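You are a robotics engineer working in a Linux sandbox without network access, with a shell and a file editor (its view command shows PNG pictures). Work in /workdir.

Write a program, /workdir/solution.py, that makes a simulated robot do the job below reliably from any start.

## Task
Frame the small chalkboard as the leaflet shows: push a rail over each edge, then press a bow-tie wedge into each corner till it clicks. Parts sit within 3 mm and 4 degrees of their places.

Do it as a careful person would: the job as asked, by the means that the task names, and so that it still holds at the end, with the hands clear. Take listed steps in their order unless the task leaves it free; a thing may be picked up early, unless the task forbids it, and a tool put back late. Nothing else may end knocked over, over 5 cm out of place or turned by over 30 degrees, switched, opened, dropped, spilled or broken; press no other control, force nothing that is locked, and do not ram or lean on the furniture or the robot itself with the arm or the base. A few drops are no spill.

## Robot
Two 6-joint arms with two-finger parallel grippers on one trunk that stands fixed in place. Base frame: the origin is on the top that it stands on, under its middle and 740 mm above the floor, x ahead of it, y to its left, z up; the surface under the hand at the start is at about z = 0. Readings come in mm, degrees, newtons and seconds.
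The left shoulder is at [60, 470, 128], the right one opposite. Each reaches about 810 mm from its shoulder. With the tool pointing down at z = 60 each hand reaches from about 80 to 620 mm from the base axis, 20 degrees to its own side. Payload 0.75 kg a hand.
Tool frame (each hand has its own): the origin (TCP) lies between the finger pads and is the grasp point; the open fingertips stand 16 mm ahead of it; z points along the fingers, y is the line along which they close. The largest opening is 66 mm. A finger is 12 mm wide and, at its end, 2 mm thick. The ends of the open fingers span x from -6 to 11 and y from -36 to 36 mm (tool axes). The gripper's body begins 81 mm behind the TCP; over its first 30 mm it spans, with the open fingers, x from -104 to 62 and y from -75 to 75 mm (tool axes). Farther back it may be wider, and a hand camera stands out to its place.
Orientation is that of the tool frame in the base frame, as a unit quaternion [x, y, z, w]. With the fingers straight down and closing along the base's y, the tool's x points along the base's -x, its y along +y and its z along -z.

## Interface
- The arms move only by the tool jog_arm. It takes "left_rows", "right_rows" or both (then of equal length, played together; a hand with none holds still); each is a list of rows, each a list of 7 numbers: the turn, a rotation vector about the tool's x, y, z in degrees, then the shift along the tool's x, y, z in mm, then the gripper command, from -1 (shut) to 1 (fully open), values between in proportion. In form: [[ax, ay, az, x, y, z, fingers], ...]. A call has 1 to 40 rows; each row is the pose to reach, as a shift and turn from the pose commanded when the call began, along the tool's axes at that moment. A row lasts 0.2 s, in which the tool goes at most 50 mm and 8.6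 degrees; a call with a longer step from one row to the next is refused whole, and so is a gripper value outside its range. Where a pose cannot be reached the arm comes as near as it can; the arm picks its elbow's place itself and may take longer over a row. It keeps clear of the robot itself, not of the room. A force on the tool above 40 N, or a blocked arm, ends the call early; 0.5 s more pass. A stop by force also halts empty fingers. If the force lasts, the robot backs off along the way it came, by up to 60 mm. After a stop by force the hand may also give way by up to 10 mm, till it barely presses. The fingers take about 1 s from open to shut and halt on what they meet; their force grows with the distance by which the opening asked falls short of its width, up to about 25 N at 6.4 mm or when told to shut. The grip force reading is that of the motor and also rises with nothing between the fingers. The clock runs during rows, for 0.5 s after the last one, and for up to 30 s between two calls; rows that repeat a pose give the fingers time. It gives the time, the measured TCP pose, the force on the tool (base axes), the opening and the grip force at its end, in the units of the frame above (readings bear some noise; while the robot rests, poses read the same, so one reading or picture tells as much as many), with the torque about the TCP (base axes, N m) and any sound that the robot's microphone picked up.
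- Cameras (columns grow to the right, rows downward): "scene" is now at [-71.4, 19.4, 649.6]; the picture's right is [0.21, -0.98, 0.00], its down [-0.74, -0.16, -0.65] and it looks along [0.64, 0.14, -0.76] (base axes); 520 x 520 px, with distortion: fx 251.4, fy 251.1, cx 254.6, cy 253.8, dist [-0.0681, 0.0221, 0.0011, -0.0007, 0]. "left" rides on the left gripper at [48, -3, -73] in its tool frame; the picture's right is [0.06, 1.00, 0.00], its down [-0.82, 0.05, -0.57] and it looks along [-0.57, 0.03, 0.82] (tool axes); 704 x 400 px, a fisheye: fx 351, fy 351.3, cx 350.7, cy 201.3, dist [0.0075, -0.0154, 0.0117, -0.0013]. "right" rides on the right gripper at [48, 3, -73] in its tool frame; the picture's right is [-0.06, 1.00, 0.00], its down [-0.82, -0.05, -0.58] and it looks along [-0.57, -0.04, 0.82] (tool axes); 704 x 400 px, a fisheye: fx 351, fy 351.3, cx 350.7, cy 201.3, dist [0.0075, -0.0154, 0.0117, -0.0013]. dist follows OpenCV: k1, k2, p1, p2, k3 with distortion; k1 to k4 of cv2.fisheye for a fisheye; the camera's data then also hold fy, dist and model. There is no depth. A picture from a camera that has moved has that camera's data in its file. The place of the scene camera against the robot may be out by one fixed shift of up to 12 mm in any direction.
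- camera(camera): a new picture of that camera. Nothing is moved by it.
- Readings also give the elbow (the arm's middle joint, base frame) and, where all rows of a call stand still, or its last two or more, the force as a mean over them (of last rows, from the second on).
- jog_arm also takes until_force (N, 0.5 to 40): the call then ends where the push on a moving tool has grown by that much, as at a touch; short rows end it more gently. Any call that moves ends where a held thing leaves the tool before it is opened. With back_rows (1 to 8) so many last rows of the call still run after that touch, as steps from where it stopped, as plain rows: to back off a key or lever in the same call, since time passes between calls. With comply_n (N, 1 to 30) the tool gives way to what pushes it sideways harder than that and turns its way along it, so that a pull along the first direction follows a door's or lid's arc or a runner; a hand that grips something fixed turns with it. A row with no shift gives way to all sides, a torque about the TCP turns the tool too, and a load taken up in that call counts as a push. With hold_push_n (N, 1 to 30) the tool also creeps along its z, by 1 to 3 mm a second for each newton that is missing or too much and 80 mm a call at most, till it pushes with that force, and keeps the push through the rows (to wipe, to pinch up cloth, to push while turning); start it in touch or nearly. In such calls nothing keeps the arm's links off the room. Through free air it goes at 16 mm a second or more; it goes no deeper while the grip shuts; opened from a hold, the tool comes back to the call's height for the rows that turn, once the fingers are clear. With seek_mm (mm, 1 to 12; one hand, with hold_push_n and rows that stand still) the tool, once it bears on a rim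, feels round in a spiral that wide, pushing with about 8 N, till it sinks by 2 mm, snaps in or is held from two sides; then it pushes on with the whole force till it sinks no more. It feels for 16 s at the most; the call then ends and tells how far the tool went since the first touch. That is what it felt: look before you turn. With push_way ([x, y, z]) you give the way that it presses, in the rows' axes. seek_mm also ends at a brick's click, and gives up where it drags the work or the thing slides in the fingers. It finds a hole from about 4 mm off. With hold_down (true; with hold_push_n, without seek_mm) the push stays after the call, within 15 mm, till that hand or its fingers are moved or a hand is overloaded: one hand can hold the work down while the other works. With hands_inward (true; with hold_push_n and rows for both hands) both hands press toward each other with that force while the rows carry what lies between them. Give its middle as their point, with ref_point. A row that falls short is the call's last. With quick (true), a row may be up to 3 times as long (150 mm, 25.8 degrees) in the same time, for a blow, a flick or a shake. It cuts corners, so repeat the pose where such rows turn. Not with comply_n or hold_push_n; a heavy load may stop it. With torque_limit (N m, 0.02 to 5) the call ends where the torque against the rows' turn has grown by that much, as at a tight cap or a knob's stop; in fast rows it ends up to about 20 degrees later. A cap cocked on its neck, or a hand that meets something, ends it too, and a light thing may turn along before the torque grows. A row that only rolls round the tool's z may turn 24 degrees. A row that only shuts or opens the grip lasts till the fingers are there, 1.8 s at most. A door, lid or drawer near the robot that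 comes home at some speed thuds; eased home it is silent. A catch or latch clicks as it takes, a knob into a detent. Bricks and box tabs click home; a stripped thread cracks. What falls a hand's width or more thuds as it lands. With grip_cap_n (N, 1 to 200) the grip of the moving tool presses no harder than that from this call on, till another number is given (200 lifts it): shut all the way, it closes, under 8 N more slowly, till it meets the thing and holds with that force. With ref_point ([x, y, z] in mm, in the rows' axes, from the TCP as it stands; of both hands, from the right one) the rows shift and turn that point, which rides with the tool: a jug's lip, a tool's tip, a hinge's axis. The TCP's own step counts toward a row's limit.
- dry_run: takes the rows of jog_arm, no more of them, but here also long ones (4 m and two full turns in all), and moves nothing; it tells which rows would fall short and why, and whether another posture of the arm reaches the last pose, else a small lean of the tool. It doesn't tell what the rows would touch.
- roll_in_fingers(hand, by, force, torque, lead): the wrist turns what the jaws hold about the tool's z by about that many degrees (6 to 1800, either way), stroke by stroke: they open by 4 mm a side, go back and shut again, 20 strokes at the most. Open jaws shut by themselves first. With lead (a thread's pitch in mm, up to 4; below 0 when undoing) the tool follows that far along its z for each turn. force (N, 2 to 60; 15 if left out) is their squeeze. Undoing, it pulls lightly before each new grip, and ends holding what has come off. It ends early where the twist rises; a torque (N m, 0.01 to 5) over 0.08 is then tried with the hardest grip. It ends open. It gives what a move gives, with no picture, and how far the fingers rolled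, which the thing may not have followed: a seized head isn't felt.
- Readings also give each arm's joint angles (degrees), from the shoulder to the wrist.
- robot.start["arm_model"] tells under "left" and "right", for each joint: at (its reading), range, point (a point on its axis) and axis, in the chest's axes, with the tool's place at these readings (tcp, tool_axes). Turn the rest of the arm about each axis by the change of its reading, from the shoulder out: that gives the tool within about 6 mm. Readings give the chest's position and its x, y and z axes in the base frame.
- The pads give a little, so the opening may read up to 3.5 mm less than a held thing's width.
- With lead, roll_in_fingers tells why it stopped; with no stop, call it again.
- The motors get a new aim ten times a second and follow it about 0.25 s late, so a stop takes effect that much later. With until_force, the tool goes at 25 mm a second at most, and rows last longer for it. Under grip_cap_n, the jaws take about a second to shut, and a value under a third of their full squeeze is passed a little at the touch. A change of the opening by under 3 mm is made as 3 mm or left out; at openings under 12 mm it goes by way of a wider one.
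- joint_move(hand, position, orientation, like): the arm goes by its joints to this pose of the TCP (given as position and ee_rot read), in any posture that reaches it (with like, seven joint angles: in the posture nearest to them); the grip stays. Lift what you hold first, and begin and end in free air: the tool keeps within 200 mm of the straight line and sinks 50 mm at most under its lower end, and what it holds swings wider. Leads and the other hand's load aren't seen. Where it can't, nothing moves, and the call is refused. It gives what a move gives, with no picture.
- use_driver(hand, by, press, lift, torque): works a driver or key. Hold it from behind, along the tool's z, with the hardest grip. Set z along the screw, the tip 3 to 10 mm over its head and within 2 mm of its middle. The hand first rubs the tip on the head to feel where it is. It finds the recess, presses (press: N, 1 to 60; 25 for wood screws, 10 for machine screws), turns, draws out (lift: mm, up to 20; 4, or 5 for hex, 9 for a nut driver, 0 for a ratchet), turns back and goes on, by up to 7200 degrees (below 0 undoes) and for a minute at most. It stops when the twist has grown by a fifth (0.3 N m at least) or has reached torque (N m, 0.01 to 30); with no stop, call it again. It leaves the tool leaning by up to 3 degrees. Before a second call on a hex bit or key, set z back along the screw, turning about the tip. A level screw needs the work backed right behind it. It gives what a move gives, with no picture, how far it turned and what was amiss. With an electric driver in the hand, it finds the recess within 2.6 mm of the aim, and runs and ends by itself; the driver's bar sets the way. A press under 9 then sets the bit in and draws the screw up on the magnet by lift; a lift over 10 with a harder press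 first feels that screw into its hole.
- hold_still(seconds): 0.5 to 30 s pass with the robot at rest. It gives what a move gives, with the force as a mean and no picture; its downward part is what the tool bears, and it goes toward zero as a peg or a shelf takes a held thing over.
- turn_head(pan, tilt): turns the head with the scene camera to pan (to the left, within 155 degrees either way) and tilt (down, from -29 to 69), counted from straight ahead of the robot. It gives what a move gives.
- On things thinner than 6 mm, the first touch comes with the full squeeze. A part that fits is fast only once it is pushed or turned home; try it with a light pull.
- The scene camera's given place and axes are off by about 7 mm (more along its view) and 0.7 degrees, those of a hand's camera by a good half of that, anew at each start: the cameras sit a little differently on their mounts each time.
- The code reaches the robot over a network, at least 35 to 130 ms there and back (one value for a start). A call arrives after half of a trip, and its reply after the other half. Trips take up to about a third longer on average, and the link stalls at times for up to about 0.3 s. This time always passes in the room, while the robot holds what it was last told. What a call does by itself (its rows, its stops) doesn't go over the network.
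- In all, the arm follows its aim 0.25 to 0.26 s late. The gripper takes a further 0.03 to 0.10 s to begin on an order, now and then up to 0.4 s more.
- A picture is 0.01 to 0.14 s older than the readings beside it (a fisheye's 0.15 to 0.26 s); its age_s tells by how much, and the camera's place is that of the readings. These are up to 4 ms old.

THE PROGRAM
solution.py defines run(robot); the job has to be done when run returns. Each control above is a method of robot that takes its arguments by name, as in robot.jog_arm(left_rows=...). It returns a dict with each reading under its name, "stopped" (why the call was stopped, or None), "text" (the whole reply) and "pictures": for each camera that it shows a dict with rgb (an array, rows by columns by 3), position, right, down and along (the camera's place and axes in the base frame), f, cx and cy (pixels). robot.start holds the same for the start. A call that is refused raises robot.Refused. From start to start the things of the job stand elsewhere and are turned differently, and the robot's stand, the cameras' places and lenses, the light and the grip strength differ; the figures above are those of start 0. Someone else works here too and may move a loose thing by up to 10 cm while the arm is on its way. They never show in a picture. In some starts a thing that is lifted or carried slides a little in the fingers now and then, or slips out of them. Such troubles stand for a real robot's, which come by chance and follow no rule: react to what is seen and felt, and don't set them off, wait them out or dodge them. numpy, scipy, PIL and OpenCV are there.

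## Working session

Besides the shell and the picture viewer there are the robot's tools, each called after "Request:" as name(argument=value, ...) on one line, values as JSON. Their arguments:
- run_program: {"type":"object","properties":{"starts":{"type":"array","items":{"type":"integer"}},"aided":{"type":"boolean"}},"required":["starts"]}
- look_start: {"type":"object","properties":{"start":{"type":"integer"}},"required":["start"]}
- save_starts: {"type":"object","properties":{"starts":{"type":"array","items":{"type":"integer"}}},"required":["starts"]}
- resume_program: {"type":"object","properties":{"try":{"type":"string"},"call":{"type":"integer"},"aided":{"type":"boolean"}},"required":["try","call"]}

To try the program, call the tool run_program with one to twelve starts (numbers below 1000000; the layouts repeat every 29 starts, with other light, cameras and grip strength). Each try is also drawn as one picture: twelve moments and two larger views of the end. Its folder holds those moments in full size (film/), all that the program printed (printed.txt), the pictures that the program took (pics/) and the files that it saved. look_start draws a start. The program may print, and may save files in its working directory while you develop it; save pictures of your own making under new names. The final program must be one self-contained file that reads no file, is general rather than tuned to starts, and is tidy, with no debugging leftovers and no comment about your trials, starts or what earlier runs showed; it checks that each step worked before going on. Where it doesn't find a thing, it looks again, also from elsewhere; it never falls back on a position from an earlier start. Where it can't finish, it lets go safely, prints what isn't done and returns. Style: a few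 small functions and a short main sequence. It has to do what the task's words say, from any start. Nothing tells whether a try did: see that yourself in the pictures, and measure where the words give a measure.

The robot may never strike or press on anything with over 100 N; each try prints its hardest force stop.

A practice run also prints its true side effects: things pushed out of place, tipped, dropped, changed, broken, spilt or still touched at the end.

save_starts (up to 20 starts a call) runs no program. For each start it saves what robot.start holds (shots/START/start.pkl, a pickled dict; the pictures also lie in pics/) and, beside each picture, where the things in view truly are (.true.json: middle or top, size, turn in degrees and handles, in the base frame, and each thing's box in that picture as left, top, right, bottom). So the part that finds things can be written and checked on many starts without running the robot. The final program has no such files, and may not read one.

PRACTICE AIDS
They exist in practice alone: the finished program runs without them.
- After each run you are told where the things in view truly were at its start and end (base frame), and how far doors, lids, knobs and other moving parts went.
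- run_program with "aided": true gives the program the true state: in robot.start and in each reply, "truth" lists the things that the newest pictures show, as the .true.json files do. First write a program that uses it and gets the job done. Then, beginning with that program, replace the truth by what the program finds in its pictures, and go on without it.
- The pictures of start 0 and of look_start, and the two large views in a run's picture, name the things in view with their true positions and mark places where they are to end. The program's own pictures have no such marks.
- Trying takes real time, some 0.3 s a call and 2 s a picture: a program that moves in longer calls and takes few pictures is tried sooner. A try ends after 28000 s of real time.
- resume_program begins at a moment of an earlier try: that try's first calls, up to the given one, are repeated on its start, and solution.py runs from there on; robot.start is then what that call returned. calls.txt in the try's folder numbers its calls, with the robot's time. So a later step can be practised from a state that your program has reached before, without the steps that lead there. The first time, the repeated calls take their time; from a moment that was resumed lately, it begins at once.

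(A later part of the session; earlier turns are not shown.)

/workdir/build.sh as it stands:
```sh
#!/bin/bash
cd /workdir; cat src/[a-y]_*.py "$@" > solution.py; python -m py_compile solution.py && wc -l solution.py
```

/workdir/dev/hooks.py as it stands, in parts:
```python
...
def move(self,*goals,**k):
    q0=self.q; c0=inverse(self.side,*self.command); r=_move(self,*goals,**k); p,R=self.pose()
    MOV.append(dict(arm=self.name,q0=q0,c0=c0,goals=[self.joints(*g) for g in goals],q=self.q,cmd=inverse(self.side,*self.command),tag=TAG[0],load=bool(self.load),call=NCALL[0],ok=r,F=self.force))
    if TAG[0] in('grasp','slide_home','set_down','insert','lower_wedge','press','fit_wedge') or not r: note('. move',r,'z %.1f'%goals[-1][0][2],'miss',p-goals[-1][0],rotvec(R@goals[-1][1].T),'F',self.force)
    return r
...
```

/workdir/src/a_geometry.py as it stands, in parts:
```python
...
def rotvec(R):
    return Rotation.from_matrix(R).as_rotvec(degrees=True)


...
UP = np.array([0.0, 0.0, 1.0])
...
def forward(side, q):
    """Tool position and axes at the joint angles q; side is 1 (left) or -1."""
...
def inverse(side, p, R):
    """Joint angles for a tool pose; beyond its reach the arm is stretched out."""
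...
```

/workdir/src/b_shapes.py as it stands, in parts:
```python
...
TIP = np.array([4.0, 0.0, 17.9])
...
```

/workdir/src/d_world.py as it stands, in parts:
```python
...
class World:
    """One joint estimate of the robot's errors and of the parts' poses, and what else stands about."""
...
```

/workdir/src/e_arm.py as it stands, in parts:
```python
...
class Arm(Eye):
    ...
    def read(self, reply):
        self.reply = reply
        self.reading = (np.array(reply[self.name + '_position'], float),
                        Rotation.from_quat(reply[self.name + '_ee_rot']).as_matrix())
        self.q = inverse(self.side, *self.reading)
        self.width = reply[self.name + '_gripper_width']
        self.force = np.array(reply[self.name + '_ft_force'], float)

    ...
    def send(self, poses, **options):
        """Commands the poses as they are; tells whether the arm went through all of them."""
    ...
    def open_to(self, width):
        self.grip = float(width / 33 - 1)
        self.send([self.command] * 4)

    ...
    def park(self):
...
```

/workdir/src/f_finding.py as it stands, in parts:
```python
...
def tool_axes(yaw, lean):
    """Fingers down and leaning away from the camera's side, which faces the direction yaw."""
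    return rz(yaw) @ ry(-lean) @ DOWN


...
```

Request:
resume_program(try="023_start0", call=562)

```text
start 0: the program crashed; ended at 934 s after 23 calls; force stops 5, the hardest at 50 N; side effects: none; picture: runs/024_start0/film.png
truly, at the start (base frame, mm): grooved frame rail middle [298.0, 423.0, 11.0], turned 96.0 degrees; grooved frame rail middle [296.0, -28.0, 11.0], turned 172.0 degrees; grooved frame rail middle [292.0, -134.0, 11.0], turned 3.0 degrees; grooved frame rail middle [245.0, 272.0, 11.0], turned -3.0 degrees; bow-tie wedge middle [491.0, 461.0, 7.0], turned 8.0 degrees; bow-tie wedge middle [444.0, 324.0, 7.0], turned 124.0 degrees; bow-tie wedge middle [229.0, -227.0, 7.0], turned -60.0 degrees; bow-tie wedge middle [399.0, -242.0, 7.0], turned -50.0 degrees; small lettered chalkboard middle [360.0, 125.0, 8.0], turned -90.0 degrees; frame leaflet middle [605.0, 202.0, 133.0], turned -93.0 degrees; pumpkin rib middle [300.0, -349.0, 67.0], turned 90.0 degrees; pumpkin rib middle [365.0, -349.0, 67.0], turned 90.0 degrees; pumpkin rib middle [430.0, -349.0, 67.0], turned 90.0 degrees; lantern roof middle [285.0, 672.0, 34.0], turned -88.0 degrees
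truly, at the end (base frame, mm): grooved frame rail middle [359.0, 219.0, 11.0], turned -180.0 degrees; grooved frame rail middle [374.0, 13.0, 11.0], turned -4.0 degrees; grooved frame rail middle [267.0, 127.0, 11.0], turned -90.0 degrees; grooved frame rail middle [451.0, 126.0, 11.0], turned 90.0 degrees; bow-tie wedge middle [491.0, 461.0, 7.0], turned 8.0 degrees; bow-tie wedge middle [356.0, 283.0, 7.0], turned 135.0 degrees; bow-tie wedge middle [229.0, -227.0, 7.0], turned -60.0 degrees; bow-tie wedge middle [399.0, -242.0, 7.0], turned -50.0 degrees; small lettered chalkboard middle [359.0, 127.0, 8.0], turned -90.0 degrees; pumpkin rib middle [300.0, -349.0, 67.0], turned 90.0 degrees; frame leaflet middle [605.0, 202.0, 133.0], turned -93.0 degrees; pumpkin rib middle [365.0, -349.0, 67.0], turned 90.0 degrees; pumpkin rib middle [430.0, -349.0, 67.0], turned 90.0 degrees; slotted oak stand middle [365.0, -535.0, 64.0], turned -90.0 degrees; pumpkin leaflet middle [619.0, -535.0, 133.0], turned -90.0 degrees
84 44.52 46.37 -4.38 79.09  5.66] [450.4  30.6  99.4] [-1.8  2.8 -1.2]
  hold t 911.6 [49.84 44.61 46.23 -4.38 79.13  5.66] [450.6  30.4  99.2] [-1.6  2.9 -0.1]
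  hold t 912.7 [49.83 44.47 46.54 -4.33 78.81  5.66] [450.6  30.3  99.1] [-2.1  3.6  0. ]
 step 20 t 915.8 [50.03 44.47 48.93 -4.71 76.86  6.08] [448.7  31.2  86.4] [ 2.6 -3.5  2. ]
  hold t 916.9 [50.03 44.47 48.98 -4.71 76.8   6.08] [448.7  31.2  86.1] [-1.8  2.1  0.4]
  hold t 918.1 [50.03 44.48 49.01 -4.71 76.77  6.09] [448.7  31.2  85.9] [-2.1  2.4  0.6]
  hold t 919.2 [50.05 44.63 48.82 -4.76 76.97  6.11] [448.6  31.2  85.4] [-2.6  3.2  1. ]
 step 18 t 920.6 [50.06 44.64 48.82 -4.79 76.96  6.38] [448.6  31.2  85.2] [-0.4  0.8  1.4]
  hold t 921.8 [50.07 44.63 48.91 -4.79 76.89  6.39] [448.5  31.2  84.9] [-0.5 -0.1  1.8]
  hold t 922.9 [50.04 44.64 48.86 -4.79 76.92  6.37] [448.7  31.3  85. ] [-0.5  0.9  2.1]
  hold t 924.0 [50.04 44.65 48.91 -4.79 76.87  6.37] [448.7  31.3  84.7] [-0.5  1.9  0.5]
 step 16 t 925.5 [50.04 44.72 49.1  -4.74 76.45  6.39] [449.   30.7  83.1] [ 0.4 -0.7  2.4]
  hold t 926.6 [50.02 44.81 48.98 -4.68 76.58  6.35] [449.   30.8  82.8] [-0.7 -0.2  0.5]
  hold t 927.8 [50.01 44.79 49.06 -4.68 76.53  6.35] [449.   30.9  82.6] [-0.2  0.3  0.8]
  hold t 928.9 [49.99 44.77 49.17 -4.68 76.43  6.33] [449.1  31.1  82.2] [-0.5 -0.6  0.2]
 step 14 t 930.1 [49.86 44.72 49.8  -4.64 75.82  5.88] [449.8  32.1  79.3] [ 3.7 -3.7  2.1]
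  hold t 931.3 [49.84 44.69 49.93 -4.64 75.73  5.87] [449.8  32.3  79. ] [ 2.5 -3.2  1.8]
  hold t 932.4 [49.84 44.83 49.75 -4.68 75.92  5.87] [449.9  32.5  78.5] [ 2.2 -2.6  1.9]
  hold t 933.5 [49.83 44.79 49.87 -4.68 75.85  5.86] [449.9  32.7  78.3] [ 2.2 -2.7  1.7]
cpu 0.58344789 calls 347 pics 0
Traceback (most recent call last):
  File "solution.py", line 1257, in run
    try: (globals().get('main') or _run)(Spy(robot))
         ~~~~~~~~~~~~~~~~~~~~~~~~~~~~~~~^^^^^^^^^^^^
  File "solution.py", line 1271, in main
    for k in range(6): arm.read(robot.camera(camera='left')); st('  cam')
                       ~~~~~~~~^^^^^^^^^^^^^^^^^^^^^^^^^^^^^
  File "solution.py", line 524, in read
    self.reading = (np.array(reply[self.name + '_position'], float),
                             ~~~~~^^^^^^^^^^^^^^^^^^^^^^^^^
KeyError: 'left_position'
```

```bash
cd /workdir; head -8 runs/024_start0/printed.txt; cat > dev/e12.py <<'EOF'
def main(robot):
    world=World(robot); arm=world.left; world.right.park()
    def st(t):
        print(t,'t %.1f'%arm.reply['time_s'],arm.q,arm.reading[0],arm.force)
    for xy,yaw,lean in [((455,38),-45,10),((455,38),-45,30),((455,38),-45,0),((455,38),45,10),((275,38),45,0),((455,218),45,0)]:
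        R=tool_axes(yaw,lean); p=np.array([*xy,50.])-R@TIP
        arm.move((p+30*UP,R)); st(f'{xy} {yaw} {lean} arrive')
        for k in range(4): arm.read(robot.hold_still(seconds=0.5)); st('  hold')
        arm.move((p+10*UP,R),step=4); st(' step')
        for k in range(6): arm.send([arm.command]); st('  row ')
        arm.move((p+60*UP,R))
EOF
./build.sh dev/hooks.py dev/e12.py
```

```text
-45 10 arrive t 907.1 [49.81 44.47 46.42 -4.33 79.19  5.73] [450.2  31.1  99.6] [-4.3  5.2 -0.2]
  hold t 908.2 [49.83 44.47 46.42 -4.38 79.08  5.65] [450.4  30.8  99.6] [-2.5  2.6  0.5]
  hold t 909.3 [49.83 44.5  46.39 -4.38 79.08  5.66] [450.4  30.7  99.5] [-2.6  3.2  0.2]
  hold t 910.5 [49.84 44.52 46.37 -4.38 79.09  5.66] [450.4  30.6  99.4] [-1.8  2.8 -1.2]
  hold t 911.6 [49.84 44.61 46.23 -4.38 79.13  5.66] [450.6  30.4  99.2] [-1.6  2.9 -0.1]
  hold t 912.7 [49.83 44.47 46.54 -4.33 78.81  5.66] [450.6  30.3  99.1] [-2.1  3.6  0. ]
 step 20 t 915.8 [50.03 44.47 48.93 -4.71 76.86  6.08] [448.7  31.2  86.4] [ 2.6 -3.5  2. ]
  hold t 916.9 [50.03 44.47 48.98 -4.71 76.8   6.08] [448.7  31.2  86.1] [-1.8  2.1  0.4]
1269 solution.py
```

Request:
run_program(starts=[0,1])

```text
start 0: the program ran to its end; ended at 104 s after 79 calls; force stops 0; side effects: none; picture: runs/025_start0/film.png
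truly, at the start (base frame, mm): grooved frame rail middle [298.0, 423.0, 11.0], turned 96.0 degrees; grooved frame rail middle [296.0, -28.0, 11.0], turned 172.0 degrees; grooved frame rail middle [292.0, -134.0, 11.0], turned 3.0 degrees; grooved frame rail middle [245.0, 272.0, 11.0], turned -3.0 degrees; bow-tie wedge middle [491.0, 461.0, 7.0], turned 8.0 degrees; bow-tie wedge middle [444.0, 324.0, 7.0], turned 124.0 degrees; bow-tie wedge middle [229.0, -227.0, 7.0], turned -60.0 degrees; bow-tie wedge middle [399.0, -242.0, 7.0], turned -50.0 degrees; small lettered chalkboard middle [360.0, 125.0, 8.0], turned -90.0 degrees; frame leaflet middle [605.0, 202.0, 133.0], turned -93.0 degrees; pumpkin rib middle [300.0, -349.0, 67.0], turned 90.0 degrees; pumpkin rib middle [365.0, -349.0, 67.0], turned 90.0 degrees; pumpkin rib middle [430.0, -349.0, 67.0], turned 90.0 degrees; lantern roof middle [285.0, 672.0, 34.0], turned -88.0 degrees
truly, at the end (base frame, mm): grooved frame rail middle [298.0, 423.0, 11.0], turned 96.0 degrees; grooved frame rail middle [296.0, -28.0, 11.0], turned 172.0 degrees; grooved frame rail middle [292.0, -134.0, 11.0], turned 3.0 degrees; grooved frame rail middle [245.0, 272.0, 11.0], turned -3.0 degrees; bow-tie wedge middle [491.0, 461.0, 7.0], turned 8.0 degrees; bow-tie wedge middle [444.0, 324.0, 7.0], turned 124.0 degrees; bow-tie wedge middle [229.0, -227.0, 7.0], turned -60.0 degrees; bow-tie wedge middle [399.0, -242.0, 7.0], turned -50.0 degrees; frame leaflet middle [605.0, 202.0, 133.0], turned -93.0 degrees; small lettered chalkboard middle [360.0, 125.0, 8.0], turned -90.0 degrees; pumpkin rib middle [300.0, -349.0, 67.0], turned 90.0 degrees; pumpkin rib middle [365.0, -349.0, 67.0], turned 90.0 degrees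; pumpkin rib middle [430.0, -349.0, 67.0], turned 90.0 degrees; slotted oak stand middle [365.0, -535.0, 64.0], turned -90.0 degrees; pumpkin leaflet middle [619.0, -535.0, 133.0], turned -90.0 degrees
4.44  93.49] [455.6  38.9  87.1] [-1.8  2.6  1.3]
  row  t 69.1 [ 50.84  63.87  11.23 -10.29 105.07  93.38] [455.6  38.8  87.1] [-2.7  2.2  0.4]
  row  t 70.0 [ 50.84  63.88  11.23 -10.29 105.06  93.38] [455.6  38.8  87. ] [-0.7  2.3  0.5]
(275, 38) 45 0 arrive t 74.7 [ 63.3   27.49  76.39  -0.13  77.83 108.36] [274.5  44.4  95. ] [ 4.2 -7.8 -0.4]
  hold t 75.8 [ 63.32  27.45  76.44  -0.13  77.82 108.38] [274.3  44.5  95.1] [ 3.8 -8.1  0.1]
  hold t 76.9 [ 63.33  27.42  76.47  -0.13  77.82 108.38] [274.2  44.6  95.2] [ 3.9 -7.4  0.4]
  hold t 78.1 [ 63.34  27.4   76.47  -0.13  77.85 108.39] [274.1  44.6  95.4] [ 3.5 -7.2 -0.6]
  hold t 79.2 [ 63.34  27.37  76.5   -0.13  77.84 108.4 ] [274.   44.7  95.5] [ 3.9 -5.7 -0.9]
 step t 81.3 [ 63.22  27.69  79.38   0.07  73.62 108.23] [274.5  44.5  78.2] [ 2.  -2.1  2. ]
  row  t 82.1 [ 63.21  27.68  79.43   0.07  73.58 108.22] [274.5  44.6  78. ] [ 0.2 -1.1  1.2]
  row  t 83.0 [ 63.21  27.68  79.49   0.07  73.52 108.22] [274.5  44.7  77.7] [-0.1 -0.8  1.9]
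  row  t 83.8 [ 63.21  27.72  79.5    0.06  73.59 108.22] [274.4  45.   77.4] [-0.4 -0.3  1.7]
  row  t 84.6 [ 63.2   27.71  79.54   0.06  73.55 108.21] [274.4  45.1  77.2] [-0.2  0.5  1.3]
  row  t 85.5 [ 63.2   27.71  79.59   0.06  73.51 108.21] [274.4  45.2  77. ] [-1.  -0.2  2.1]
  row  t 86.3 [ 63.23  27.7   79.61   0.06  73.5  108.25] [274.1  45.1  77. ] [0.4 1.1 1.3]
(455, 218) 45 0 arrive t 90.8 [31.96 24.87 79.52  0.3  75.4  76.71] [459.5 219.5 100.9] [-7.4  3.7 -0.8]
  hold t 92.0 [31.96 24.92 79.41  0.3  75.46 76.7 ] [459.8 219.4 101. ] [-6.4  3.4 -0.7]
  hold t 93.1 [31.96 24.85 79.5   0.28 75.27 76.71] [460.  219.3 101.1] [-6.3  3.6 -0.2]
  hold t 94.2 [31.93 24.86 79.47  0.28 75.3  76.68] [460.2 219.5 101.2] [-5.3  2.7 -0.5]
  hold t 95.4 [31.93 24.9  79.39  0.28 75.34 76.68] [460.4 219.4 101.3] [-5.8  3.1 -1.2]
 step t 97.4 [31.85 25.44 82.96  0.51 71.52 76.87] [456.3 221.8  78.9] [ 1.6 -0.5  3.2]
  row  t 98.3 [31.85 25.44 83.04  0.51 71.44 76.87] [456.2 221.9  78.5] [0.3 0.6 1.9]
  row  t 99.1 [31.85 25.58 82.9   0.53 71.6  76.86] [456.2 221.8  78.1] [0.9 0.1 2.5]
  row  t 100.0 [31.84 25.57 82.97  0.53 71.54 76.85] [456.1 221.9  77.8] [0.3 0.6 2.2]
  row  t 100.8 [31.91 25.65 82.93  0.29 71.63 76.99] [456.1 222.2  77.4] [-1.2  1.4  1. ]
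  row  t 101.7 [31.92 25.64 82.97  0.3  71.58 77.  ] [456.  222.2  77.2] [-1.   0.2  0.4]
  row  t 102.5 [31.92 25.66 82.99  0.3  71.55 77.  ] [456.  222.2  77. ] [-1.8  0.8  1.3]
cpu 0.53494484 calls 79 pics 0

start 1: the program ran to its end; ended at 98 s after 79 calls; force stops 0; side effects: none; picture: runs/025_start1/film.png
truly, at the start (base frame, mm): grooved frame rail middle [368.0, 389.0, 11.0], turned 2.0 degrees; grooved frame rail middle [349.0, -31.0, 11.0], turned 23.0 degrees; grooved frame rail middle [522.0, -236.0, 11.0], turned -177.0 degrees; grooved frame rail middle [314.0, 313.0, 11.0], turned -170.0 degrees; bow-tie wedge middle [388.0, 475.0, 7.0], turned 108.0 degrees; bow-tie wedge middle [588.0, 485.0, 7.0], turned 20.0 degrees; bow-tie wedge middle [183.0, -221.0, 7.0], turned 93.0 degrees; bow-tie wedge middle [370.0, -202.0, 7.0], turned -111.0 degrees; small lettered chalkboard middle [360.0, 125.0, 8.0], turned -90.0 degrees; frame leaflet middle [609.0, 154.0, 133.0], turned -91.0 degrees; pumpkin rib middle [365.0, -349.0, 67.0], turned 90.0 degrees; pumpkin rib middle [300.0, -349.0, 67.0], turned 90.0 degrees; pumpkin rib middle [430.0, -349.0, 67.0], turned 90.0 degrees
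truly, at the end (base frame, mm): grooved frame rail middle [368.0, 389.0, 11.0], turned 2.0 degrees; grooved frame rail middle [349.0, -31.0, 11.0], turned 23.0 degrees; grooved frame rail middle [522.0, -236.0, 11.0], turned -177.0 degrees; grooved frame rail middle [314.0, 313.0, 11.0], turned -170.0 degrees; bow-tie wedge middle [388.0, 475.0, 7.0], turned 108.0 degrees; bow-tie wedge middle [588.0, 485.0, 7.0], turned 20.0 degrees; bow-tie wedge middle [183.0, -221.0, 7.0], turned 93.0 degrees; bow-tie wedge middle [370.0, -202.0, 7.0], turned -111.0 degrees; frame leaflet middle [609.0, 154.0, 133.0], turned -91.0 degrees; small lettered chalkboard middle [360.0, 125.0, 8.0], turned -90.0 degrees; pumpkin rib middle [300.0, -349.0, 67.0], turned 90.0 degrees; pumpkin rib middle [365.0, -349.0, 67.0], turned 90.0 degrees; pumpkin rib middle [430.0, -349.0, 67.0], turned 90.0 degrees; slotted oak stand middle [365.0, -535.0, 64.0], turned -90.0 degrees; pumpkin leaflet middle [619.0, -535.0, 133.0], turned -90.0 degrees
7   93.44] [452.9  41.6  76.4] [-1.1  0.6  0.9]
  row  t 66.0 [ 50.9   63.73  13.64 -10.36 104.7   93.44] [452.9  41.6  76.4] [-0.6  0.9  0.8]
  row  t 66.8 [ 50.9   63.73  13.64 -10.36 104.7   93.44] [452.9  41.6  76.4] [0.2 1.2 0.1]
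(275, 38) 45 0 arrive t 71.8 [ 62.92  28.33  75.98   0.    77.07 107.84] [278.8  42.   90. ] [ 3.8 -7.6  0.9]
  hold t 72.8 [ 62.93  28.3   76.01   0.    77.07 107.85] [278.7  42.1  90.1] [ 3.8 -7.   0.9]
  hold t 73.9 [ 62.94  28.26  76.06   0.    77.06 107.86] [278.5  42.2  90.2] [ 3.4 -6.5 -0.2]
  hold t 74.9 [ 62.95  28.24  76.07   0.    77.07 107.87] [278.4  42.2  90.3] [ 2.9 -6.3 -0.1]
  hold t 76.0 [ 62.91  28.21  76.08   0.12  77.1  107.7 ] [278.3  42.3  90.5] [ 3.3 -5.6 -0.2]
 step t 77.8 [ 63.02  27.98  78.5   -0.01  73.64 107.94] [278.1  41.7  80.2] [ 3.9 -7.1 -0.5]
  row  t 78.5 [ 63.02  27.95  78.54  -0.01  73.62 107.95] [278.   41.8  80.2] [ 4.8 -6.8  0.9]
  row  t 79.3 [ 63.03  27.93  78.59  -0.01  73.6  107.95] [277.9  41.9  80.2] [ 3.8 -7.6  0.4]
  row  t 80.0 [ 63.04  27.92  78.6   -0.01  73.6  107.96] [277.8  41.9  80.2] [ 3.2 -6.5  0.4]
  row  t 80.8 [ 63.09  27.89  78.65  -0.13  73.57 108.05] [277.7  42.   80.2] [ 2.9 -6.7  0.2]
  row  t 81.6 [ 63.1   27.85  78.69  -0.13  73.56 108.06] [277.6  42.1  80.3] [ 3.7 -6.1  0.4]
  row  t 82.3 [ 63.09  27.89  78.66  -0.13  73.55 108.05] [277.7  42.   80.1] [ 3.2 -5.5 -0.2]
(455, 218) 45 0 arrive t 86.5 [32.14 25.02 80.29  0.26 74.72 77.09] [457.6 219.2  95.7] [-6.5  3.1 -1.1]
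  hold t 87.6 [32.13 25.07 80.17  0.26 74.8  77.09] [457.9 219.1  95.9] [-6.2  3.9 -0.6]
  hold t 88.6 [32.13 25.07 80.13  0.33 74.74 77.07] [458.1 218.7  96.1] [-5.1  2.2 -0.1]
  hold t 89.7 [32.12 25.13 80.02  0.33 74.8  77.06] [458.4 218.6  96.2] [-5.6  2.2  0. ]
  hold t 90.7 [32.14 25.11 80.03  0.23 74.74 77.11] [458.6 218.6  96.3] [-5.   2.6  0.6]
 step t 92.5 [32.1  25.87 82.44  0.24 71.57 77.06] [457.5 219.7  78. ] [ 1.1 -0.9  2.3]
  row  t 93.3 [32.1  25.85 82.53  0.24 71.5  77.06] [457.3 219.8  77.7] [ 1.4 -1.1  1.9]
  row  t 94.0 [32.03 25.99 82.34  0.36 71.77 77.05] [457.3 220.   77.5] [ 0.8 -1.2  2.3]
  row  t 94.8 [32.03 25.98 82.42  0.36 71.71 77.05] [457.2 220.1  77.2] [ 0.1 -1.7  2.4]
  row  t 95.5 [32.02 25.98 82.45  0.36 71.67 77.04] [457.2 220.2  77. ] [-0.1 -1.   3.2]
  row  t 96.3 [32.06 26.03 82.42  0.29 71.75 77.1 ] [457.  220.2  76.8] [-0.1 -0.7  0.8]
  row  t 97.1 [32.06 26.01 82.49  0.3  71.7  77.1 ] [456.9 220.3  76.6] [ 1. -1.  2.]
cpu 0.51869105 calls 79 pics 0
```

```bash
cd /workdir; head -50 runs/025_start0/printed.txt; head -36 runs/025_start1/printed.txt
```

```text
(455, 38) -45 10 arrive t 9.9 [47.81 44.22 47.22 -0.73 79.    2.95] [454.7  38.2  97. ] [-7.5  8.5 -1.2]
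  hold t 11.0 [47.84 44.18 47.29 -0.78 78.87  2.98] [454.8  38.   97.1] [-7.8  8.  -2.3]
  hold t 12.2 [47.83 44.21 47.21 -0.77 78.91  2.82] [454.9  37.9  97.2] [-6.2  6.8 -1.1]
  hold t 13.3 [47.84 44.28 47.08 -0.77 78.97  2.82] [455.   37.7  97.2] [-5.   6.6 -0.7]
  hold t 14.4 [47.84 44.37 46.93 -0.77 79.03  2.82] [455.2  37.5  97.1] [-5.4  5.  -1.2]
 step t 16.3 [47.75 44.44 49.71 -0.74 75.67  2.67] [456.6  37.1  82.2] [ 0.5 -2.2  2.8]
  row  t 17.1 [47.76 44.58 49.5  -0.8  75.9   2.69] [456.6  37.2  81.9] [0.8 0.5 1.9]
  row  t 18.0 [47.76 44.61 49.5  -0.8  75.87  2.68] [456.7  37.2  81.6] [-1.   1.3  1.3]
  row  t 18.8 [47.76 44.57 49.63 -0.8  75.78  2.68] [456.6  37.3  81.3] [-0.3  0.3  1. ]
  row  t 19.6 [47.75 44.47 49.87 -0.8  75.64  2.68] [456.4  37.6  81. ] [-0.7  0.1 -0.3]
  row  t 20.5 [47.73 44.58 49.69 -0.75 75.8   2.65] [456.4  37.6  80.8] [-0.1  1.3  0.8]
  row  t 21.3 [47.73 44.57 49.78 -0.74 75.73  2.64] [456.4  37.7  80.5] [-0.7  1.5  0.6]
(455, 38) -45 30 arrive t 25.2 [48.19 28.51 80.03 -2.93 41.69  5.06] [451.2  42.8  94.6] [ 5.8 -5.8 -0.8]
  hold t 26.4 [48.19 28.47 80.05 -2.93 41.7   5.06] [451.1  42.9  94.8] [ 4.9 -6.6 -0.2]
  hold t 27.6 [48.21 28.44 80.08 -2.94 41.72  5.09] [450.9  42.9  95. ] [ 4.9 -6.  -0.8]
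  hold t 28.7 [48.22 28.42 80.09 -2.94 41.73  5.1 ] [450.8  42.9  95.1] [ 4.5 -5.3 -0.5]
  hold t 29.9 [48.23 28.36 80.14 -2.95 41.73  5.11] [450.6  43.   95.3] [ 4.1 -5.1  0.1]
 step t 31.8 [48.19 29.39 81.63 -2.42 38.62  4.57] [450.7  41.1  80.3] [-0.1 -1.3  2.8]
  row  t 32.6 [48.2  29.48 81.73 -2.51 38.58  4.64] [450.5  41.5  78.8] [-1.5  2.6  2.9]
  row  t 33.5 [48.19 29.48 81.77 -2.51 38.54  4.63] [450.5  41.6  78.6] [-1.9  1.2  2. ]
  row  t 34.3 [48.18 29.52 81.76 -2.51 38.54  4.66] [450.6  41.7  78.3] [-0.9  0.5  2. ]
  row  t 35.2 [48.14 29.52 81.78 -2.49 38.52  4.61] [450.8  41.9  78.2] [-1.1  0.6  1.5]
  row  t 36.0 [48.14 29.54 81.79 -2.49 38.49  4.62] [450.8  41.9  78. ] [-1.4  1.1  1. ]
  row  t 36.9 [48.13 29.54 81.83 -2.49 38.45  4.61] [450.8  42.   77.8] [-0.7  1.2  1.4]
(455, 38) -45 0 arrive t 42.0 [ 47.55  59.59  16.35   0.13 103.25   2.4 ] [453.   39.7 101.7] [ 0.7 -1.6  0.3]
  hold t 43.1 [ 47.56  60.45  14.71   0.07 104.18   2.4 ] [453.   39.8 101.3] [0.3 0.3 0.2]
  hold t 44.2 [ 47.61  59.57  16.54  -0.09 103.17   2.41] [453.   39.9 100.9] [0.2 0.2 0.7]
  hold t 45.4 [ 47.59  59.97  15.82  -0.04 103.59   2.4 ] [453.   40.  100.5] [-0.2 -0.1  0.7]
  hold t 46.5 [ 47.57  59.85  16.11  -0.04 103.43   2.39] [453.1  40.1 100.3] [ 0.4 -0.1  0.3]
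 step t 47.8 [ 47.57  60.17  17.29  -0.   102.54   2.39] [453.2  39.9  91. ] [ 2.8 -3.2  0.7]
  row  t 48.6 [ 47.55  60.08  17.5   -0.   102.42   2.37] [453.3  40.   90.8] [ 1.5 -2.8  1.4]
  row  t 49.5 [ 47.55  59.89  17.91  -0.   102.19   2.37] [453.3  40.1  90.6] [ 1.4 -3.7  0.4]
  row  t 50.3 [ 47.52  60.34  17.04   0.05 102.72   2.36] [453.3  40.2  90.5] [ 1.3 -2.4  1.3]
  row  t 51.1 [ 47.54  60.57  16.6    0.05 102.93   2.37] [453.3  40.   90.4] [ 2.5 -1.9  1.2]
  row  t 52.0 [ 47.52  60.48  16.83   0.05 102.8    2.35] [453.4  40.1  90.2] [ 1.5 -2.4  0.3]
  row  t 52.8 [ 47.52  60.43  16.93   0.05 102.73   2.35] [453.4  40.1  90.1] [ 2.2 -1.8  1.2]
(455, 38) 45 10 arrive t 58.7 [ 50.67  62.88  12.85 -10.02 105.79  92.75] [452.8  43.4  88.9] [ 2.2 -3.4  1.1]
  hold t 59.9 [ 50.68  62.44  13.76 -10.   105.33  92.85] [452.7  43.4  88.8] [ 3.5 -3.8  0.1]
  hold t 61.0 [ 50.68  62.2   14.24  -9.99 105.09  92.9 ] [452.6  43.4  88.8] [ 2.8 -3.4 -0.2]
  hold t 62.1 [ 50.68  62.2   14.24  -9.99 105.09  92.9 ] [452.6  43.4  88.8] [ 3.1 -2.8 -0.6]
  hold t 63.2 [ 50.68  62.28  14.04  -9.99 105.2   92.88] [452.6  43.4  88.9] [ 3.  -2.9 -0.2]
 step t 64.9 [ 50.78  62.16  14.65 -10.1  103.41  93.66] [455.5  39.3  87.1] [-2.7  3.   1.3]
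  row  t 65.7 [ 50.79  62.41  14.14 -10.11 103.66  93.62] [455.5  39.2  87.1] [-1.9  3.  -0.2]
  row  t 66.6 [ 50.83  62.24  14.51 -10.21 103.45  93.67] [455.5  39.1  87.1] [-2.   2.2  0.3]
  row  t 67.4 [ 50.83  62.77  13.43 -10.24 103.98  93.57] [455.6  39.   87.1] [-2.1  2.2  1.2]
  row  t 68.3 [ 50.83  63.24  12.5  -10.26 104.44  93.49] [455.6  38.9  87.1] [-1.8  2.6  1.3]
  row  t 69.1 [ 50.84  63.87  11.23 -10.29 105.07  93.38] [455.6  38.8  87.1] [-2.7  2.2  0.4]
  row  t 70.0 [ 50.84  63.88  11.23 -10.29 105.06  93.38] [455.6  38.8  87. ] [-0.7  2.3  0.5]
(275, 38) 45 0 arrive t 74.7 [ 63.3   27.49  76.39  -0.13  77.83 108.36] [274.5  44.4  95. ] [ 4.2 -7.8 -0.4]
  hold t 75.8 [ 63.32  27.45  76.44  -0.13  77.82 108.38] [274.3  44.5  95.1] [ 3.8 -8.1  0.1]
(455, 38) -45 10 arrive t 7.6 [47.53 43.92 46.98 -1.03 79.32  2.54] [457.5  40.9 101.3] [-8.4  9.8 -2.8]
  hold t 8.7 [47.57 43.85 47.1  -1.08 79.17  2.58] [457.5  40.7 101.4] [-7.   8.6 -2.8]
  hold t 9.7 [47.58 43.9  46.97 -1.08 79.24  2.59] [457.5  40.5 101.6] [-6.9  8.6 -3.1]
  hold t 10.8 [47.61 44.02 46.72 -1.09 79.38  2.62] [457.5  40.  101.8] [-6.8  6.8 -1.6]
  hold t 11.8 [47.63 44.06 46.63 -1.09 79.42  2.64] [457.5  39.8 101.8] [-6.3  6.1 -1.6]
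 step t 13.8 [47.91 44.4  50.68 -0.71 74.7   3.3 ] [455.1  36.2  77.6] [ 2.6 -2.7  2.4]
  row  t 14.6 [47.91 44.39 50.77 -0.71 74.61  3.31] [455.   36.2  77.2] [ 2.6 -2.1  2.1]
  row  t 15.3 [47.89 44.39 50.81 -0.66 74.67  3.27] [454.8  36.5  76.9] [ 2.2 -2.1  1.6]
  row  t 16.1 [47.9  44.38 50.89 -0.66 74.61  3.28] [454.7  36.5  76.6] [ 0.5 -0.7  1.5]
  row  t 16.8 [47.94 44.53 50.66 -0.71 74.85  3.22] [454.5  36.4  76.3] [ 1.2 -1.4  1.7]
  row  t 17.6 [47.94 44.49 50.78 -0.71 74.76  3.22] [454.4  36.5  76. ] [ 1.1 -0.4  1.9]
  row  t 18.4 [47.95 44.48 50.84 -0.71 74.71  3.23] [454.3  36.5  75.8] [ 1.  -0.5  1.3]
(455, 38) -45 30 arrive t 22.3 [48.16 28.58 79.64 -2.51 42.    4.79] [451.3  41.8  95.9] [ 6.4 -6.9  0.3]
  hold t 23.5 [48.19 28.5  79.82 -2.62 41.81  4.88] [451.1  41.9  95.9] [ 6.4 -6.5 -0.9]
  hold t 24.6 [48.19 28.47 79.85 -2.62 41.81  4.88] [451.  42.  96.] [ 6.4 -6.  -1. ]
  hold t 25.6 [48.19 28.43 79.89 -2.62 41.81  4.88] [450.9  42.1  96.1] [ 5.6 -5.6 -1.4]
  hold t 26.7 [48.19 28.39 79.92 -2.62 41.82  4.88] [450.8  42.2  96.3] [ 5.7 -5.5 -0.9]
 step t 28.4 [48.19 29.7  81.25 -2.61 38.91  4.57] [451.5  40.8  79.3] [ 1.7 -2.3  2.7]
  row  t 29.2 [48.22 29.66 81.47 -2.64 38.73  4.62] [451.   41.   78.5] [ 2.  -1.   2.2]
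  row  t 30.0 [48.24 29.73 81.38 -2.73 38.9   4.7 ] [450.9  41.1  78.1] [ 1.  -1.7  2.3]
  row  t 30.8 [48.2  29.73 81.43 -2.7  38.84  4.64] [451.1  41.4  77.8] [ 0.5 -0.7  2.1]
  row  t 31.5 [48.2  29.73 81.5  -2.71 38.77  4.65] [451.   41.5  77.5] [ 0.8 -1.4  1.9]
  row  t 32.3 [48.17 29.77 81.44 -2.57 38.93  4.46] [450.9  41.7  77.2] [ 0.6 -0.8  0.8]
  row  t 33.1 [48.17 29.77 81.51 -2.57 38.86  4.47] [450.8  41.8  76.9] [ 0.9 -0.4  2. ]
(455, 38) -45 0 arrive t 38.3 [ 47.65  61.11  14.01   0.06 104.72   2.48] [451.9  39.8  98.1] [ 0.3 -1.8  0.1]
  hold t 39.4 [ 47.66  60.02  16.61  -0.   103.37   2.48] [451.7  40.2  96. ] [ 1.8 -2.4  1.4]
  hold t 40.4 [ 47.64  59.87  16.96  -0.   103.17   2.46] [451.8  40.3  95.7] [ 1.  -2.2  0.1]
  hold t 41.5 [ 47.62  60.35  16.04   0.05 103.71   2.45] [451.8  40.4  95.5] [ 2.9 -2.   0.3]
  hold t 42.5 [ 47.63  60.26  16.21   0.05 103.64   2.46] [451.7  40.4  95.6] [ 2.2 -1.5  0.8]
 step t 44.7 [ 47.43  62.56  14.95   0.17 102.03   2.44] [457.5  36.4  78.5] [ 0.2 -0.9  1.4]
  row  t 45.5 [ 47.46  62.71  14.69   0.06 102.19   2.44] [457.5  36.5  78.3] [ 1.3 -1.9  1.2]
  row  t 46.2 [ 47.45  62.33  15.51   0.06 101.75   2.44] [457.5  36.6  78. ] [ 0.7 -1.   1.3]
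  row  t 47.0 [ 47.46  62.41  15.4    0.06 101.79   2.44] [457.5  36.5  77.8] [ 0.3 -0.3 -0.4]
  row  t 47.8 [ 47.45  62.14  15.98   0.06 101.47   2.44] [457.5  36.6  77.6] [ 0.4 -0.8  1.1]
  row  t 48.5 [ 47.43  62.76  14.78   0.11 102.16   2.43] [457.5  36.7  77.4] [-0.1 -0.2  1.2]
  row  t 49.3 [ 47.44  63.27  13.76   0.11 102.67   2.44] [457.5  36.5  77.4] [ 0.  -0.7  1.5]
```

```bash
cd /workdir; cat > dev/e12.py <<'EOF'
def torques(arm):
    q=arm.q; p,R=forward(1,q); F=arm.force; M=np.array(arm.reply['left_moment'])*1000; out=[]
    for j in range(6):
        d=np.eye(6)[j]*.01; p1,R1=forward(1,q+d); out.append((F@(p1-p)/np.radians(.01)+M@rotvec(R1@R.T)/.01)/1000)
    return np.array(out)
def main(robot):
    world=World(robot); arm=world.left; world.right.park()
    def st(t):
        c=inverse(1,*arm.command)
        print(t,'t %.1f'%arm.reply['time_s'],'lag',(arm.q-c)[[0,1,2,4]],'jr',(np.array(arm.reply['left_joint angles'])[[0,1,3,5]]-c[[0,1,2,4]]),arm.reading[0],'tq',torques(arm)[[0,1,2,4]])
    R=tool_axes(-45,10); p=np.array([455,38,50.])-R@TIP
    arm.send([(p+30*UP,R)]); st('arrive')
    for grip in (66,0):
        arm.open_to(grip); st('grip %d'%grip)
        q=inverse(1,*arm.command)
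        for j,steps in [(2,[.3]*7+[-.3]*7+[1.2,-1.2,1.2,0,0]),(1,[.3]*4+[-.4]*8+[.4]*5)]:
            for d in steps:
                q=q+d*np.eye(6)[j]-d*np.eye(6)[4]
                arm.send([forward(1,q)]*2); st(' J%d %+.1f'%(j+1,d))
        arm.send([(p+30*UP,R)])
EOF
./build.sh dev/hooks.py dev/e12.py
```

```text
1278 solution.py
```

Request:
run_program(starts=[0])

```text
start 0: the program ran to its end; ended at 89 s after 78 calls; force stops 0; side effects: none; picture: runs/026_start0/film.png
truly, at the start (base frame, mm): grooved frame rail middle [298.0, 423.0, 11.0], turned 96.0 degrees; grooved frame rail middle [296.0, -28.0, 11.0], turned 172.0 degrees; grooved frame rail middle [292.0, -134.0, 11.0], turned 3.0 degrees; grooved frame rail middle [245.0, 272.0, 11.0], turned -3.0 degrees; bow-tie wedge middle [491.0, 461.0, 7.0], turned 8.0 degrees; bow-tie wedge middle [444.0, 324.0, 7.0], turned 124.0 degrees; bow-tie wedge middle [229.0, -227.0, 7.0], turned -60.0 degrees; bow-tie wedge middle [399.0, -242.0, 7.0], turned -50.0 degrees; small lettered chalkboard middle [360.0, 125.0, 8.0], turned -90.0 degrees; frame leaflet middle [605.0, 202.0, 133.0], turned -93.0 degrees; pumpkin rib middle [300.0, -349.0, 67.0], turned 90.0 degrees; pumpkin rib middle [365.0, -349.0, 67.0], turned 90.0 degrees; pumpkin rib middle [430.0, -349.0, 67.0], turned 90.0 degrees; lantern roof middle [285.0, 672.0, 34.0], turned -88.0 degrees
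truly, at the end (base frame, mm): grooved frame rail middle [298.0, 423.0, 11.0], turned 96.0 degrees; grooved frame rail middle [296.0, -28.0, 11.0], turned 172.0 degrees; grooved frame rail middle [292.0, -134.0, 11.0], turned 3.0 degrees; grooved frame rail middle [245.0, 272.0, 11.0], turned -3.0 degrees; bow-tie wedge middle [491.0, 461.0, 7.0], turned 8.0 degrees; bow-tie wedge middle [444.0, 324.0, 7.0], turned 124.0 degrees; bow-tie wedge middle [229.0, -227.0, 7.0], turned -60.0 degrees; bow-tie wedge middle [399.0, -242.0, 7.0], turned -50.0 degrees; small lettered chalkboard middle [360.0, 125.0, 8.0], turned -90.0 degrees; pumpkin rib middle [300.0, -349.0, 67.0], turned 90.0 degrees; frame leaflet middle [605.0, 202.0, 133.0], turned -93.0 degrees; pumpkin rib middle [365.0, -349.0, 67.0], turned 90.0 degrees; pumpkin rib middle [430.0, -349.0, 67.0], turned 90.0 degrees; slotted oak stand middle [365.0, -535.0, 64.0], turned -90.0 degrees; pumpkin leaflet middle [619.0, -535.0, 133.0], turned -90.0 degrees
2 t 68.0 lag [ 0.    0.52 -0.59  0.45] jr [-0.02  0.58 -0.8   0.61] [456.6  38.2  89.9] tq [ 0.28 -1.69 -1.91 -1.  ]
 J3 +0.0 t 69.0 lag [ 0.01  0.48 -0.46  0.35] jr [-0.02  0.68 -0.8   0.61] [456.5  38.3  89.6] tq [-0.3  -0.82 -0.88 -0.42]
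 J3 +0.0 t 70.1 lag [ 0.03  0.63 -0.72  0.63] jr [-0.02  0.68 -0.7   0.61] [456.4  38.3  89.5] tq [-0.04 -1.07 -0.87 -0.28]
 J2 +0.3 t 71.1 lag [ 0.05  0.39 -0.81  0.69] jr [-0.02  0.38 -0.7   0.61] [457.   37.4  89.5] tq [ 0.41 -1.62 -1.57 -0.68]
 J2 +0.3 t 72.2 lag [ 0.03  0.06 -0.69  0.75] jr [-0.02  0.08 -0.7   0.71] [457.3  37.1  89.2] tq [ 0.37 -0.48 -0.17  0.16]
 J2 +0.3 t 73.2 lag [ 0.04  0.13 -0.72  0.86] jr [-0.02  0.08 -0.7   0.81] [457.7  36.8  85.7] tq [ 0.03 -0.27  0.3   0.54]
 J2 +0.3 t 74.2 lag [ 0.    0.05 -0.67  0.63] jr [-0.02  0.08 -0.6   0.71] [458.9  35.9  83.5] tq [ 0.17 -2.09 -1.62 -0.49]
 J2 -0.4 t 75.3 lag [-0.02  0.46 -0.65  0.31] jr [-0.02  0.48 -0.6   0.41] [458.7  36.2  83.2] tq [-0.38  0.08  0.84  0.74]
 J2 -0.4 t 76.3 lag [ 0.01  0.94 -0.69  0.38] jr [-0.02  0.88 -0.6   0.41] [457.5  37.2  82.4] tq [ 0.92  0.08  0.01 -0.08]
 J2 -0.4 t 77.4 lag [ 0.    1.17 -0.37  0.09] jr [-0.02  1.28 -0.6   0.31] [456.6  38.3  82.2] tq [ 0.14 -0.04 -0.31 -0.35]
 J2 -0.4 t 78.4 lag [ 0.    1.58 -0.44  0.26] jr [-0.02  1.68 -0.6   0.51] [455.5  39.6  82.2] tq [0.01 0.94 0.85 0.31]
 J2 -0.4 t 79.5 lag [-0.07  1.94 -0.42  0.19] jr [-0.02  2.08 -0.6   0.41] [454.8  40.6  82.3] tq [-0.18 -0.03 -0.85 -0.93]
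 J2 -0.4 t 80.5 lag [-0.02  2.34 -0.51  0.44] jr [-0.02  2.48 -0.7   0.61] [453.5  42.   82.5] tq [-0.2   1.27  0.9   0.19]
 J2 -0.4 t 81.6 lag [-0.02  2.7  -0.53  0.36] jr [-0.02  2.78 -0.7   0.51] [452.8  42.7  82.9] tq [-0.05  0.7  -0.7  -1.18]
 J2 -0.4 t 82.6 lag [-0.03  2.73 -0.71  0.4 ] jr [-0.02  2.78 -0.7   0.31] [452.6  43.3  87.4] tq [ 0.28 -0.04 -1.57 -1.68]
 J2 +0.4 t 83.7 lag [-0.04  2.19 -0.5   0.59] jr [-0.02  2.28 -0.7   0.81] [452.6  43.2  87.8] tq [-0.05  0.44 -0.42 -0.64]
 J2 +0.4 t 84.7 lag [-0.01  1.82 -0.57  0.66] jr [-0.02  1.88 -0.7   0.81] [453.4  42.1  88. ] tq [ 0.28 -0.48 -1.48 -1.21]
 J2 +0.4 t 85.8 lag [-0.03  1.4  -0.55  0.66] jr [-0.02  1.48 -0.7   0.81] [454.3  41.1  88.3] tq [ 0.09 -0.25 -0.88 -0.7 ]
 J2 +0.4 t 86.8 lag [-0.    0.97 -0.48  0.65] jr [-0.02  1.08 -0.7   0.81] [455.   40.2  88.4] tq [ 0.53 -0.35 -0.85 -0.62]
 J2 +0.4 t 87.8 lag [-0.05  0.58 -0.51  0.66] jr [-0.02  0.68 -0.7   0.81] [456.2  39.3  88.7] tq [ 0.25 -0.15  0.54  0.68]
cpu 0.57963837 calls 78 pics 0
```

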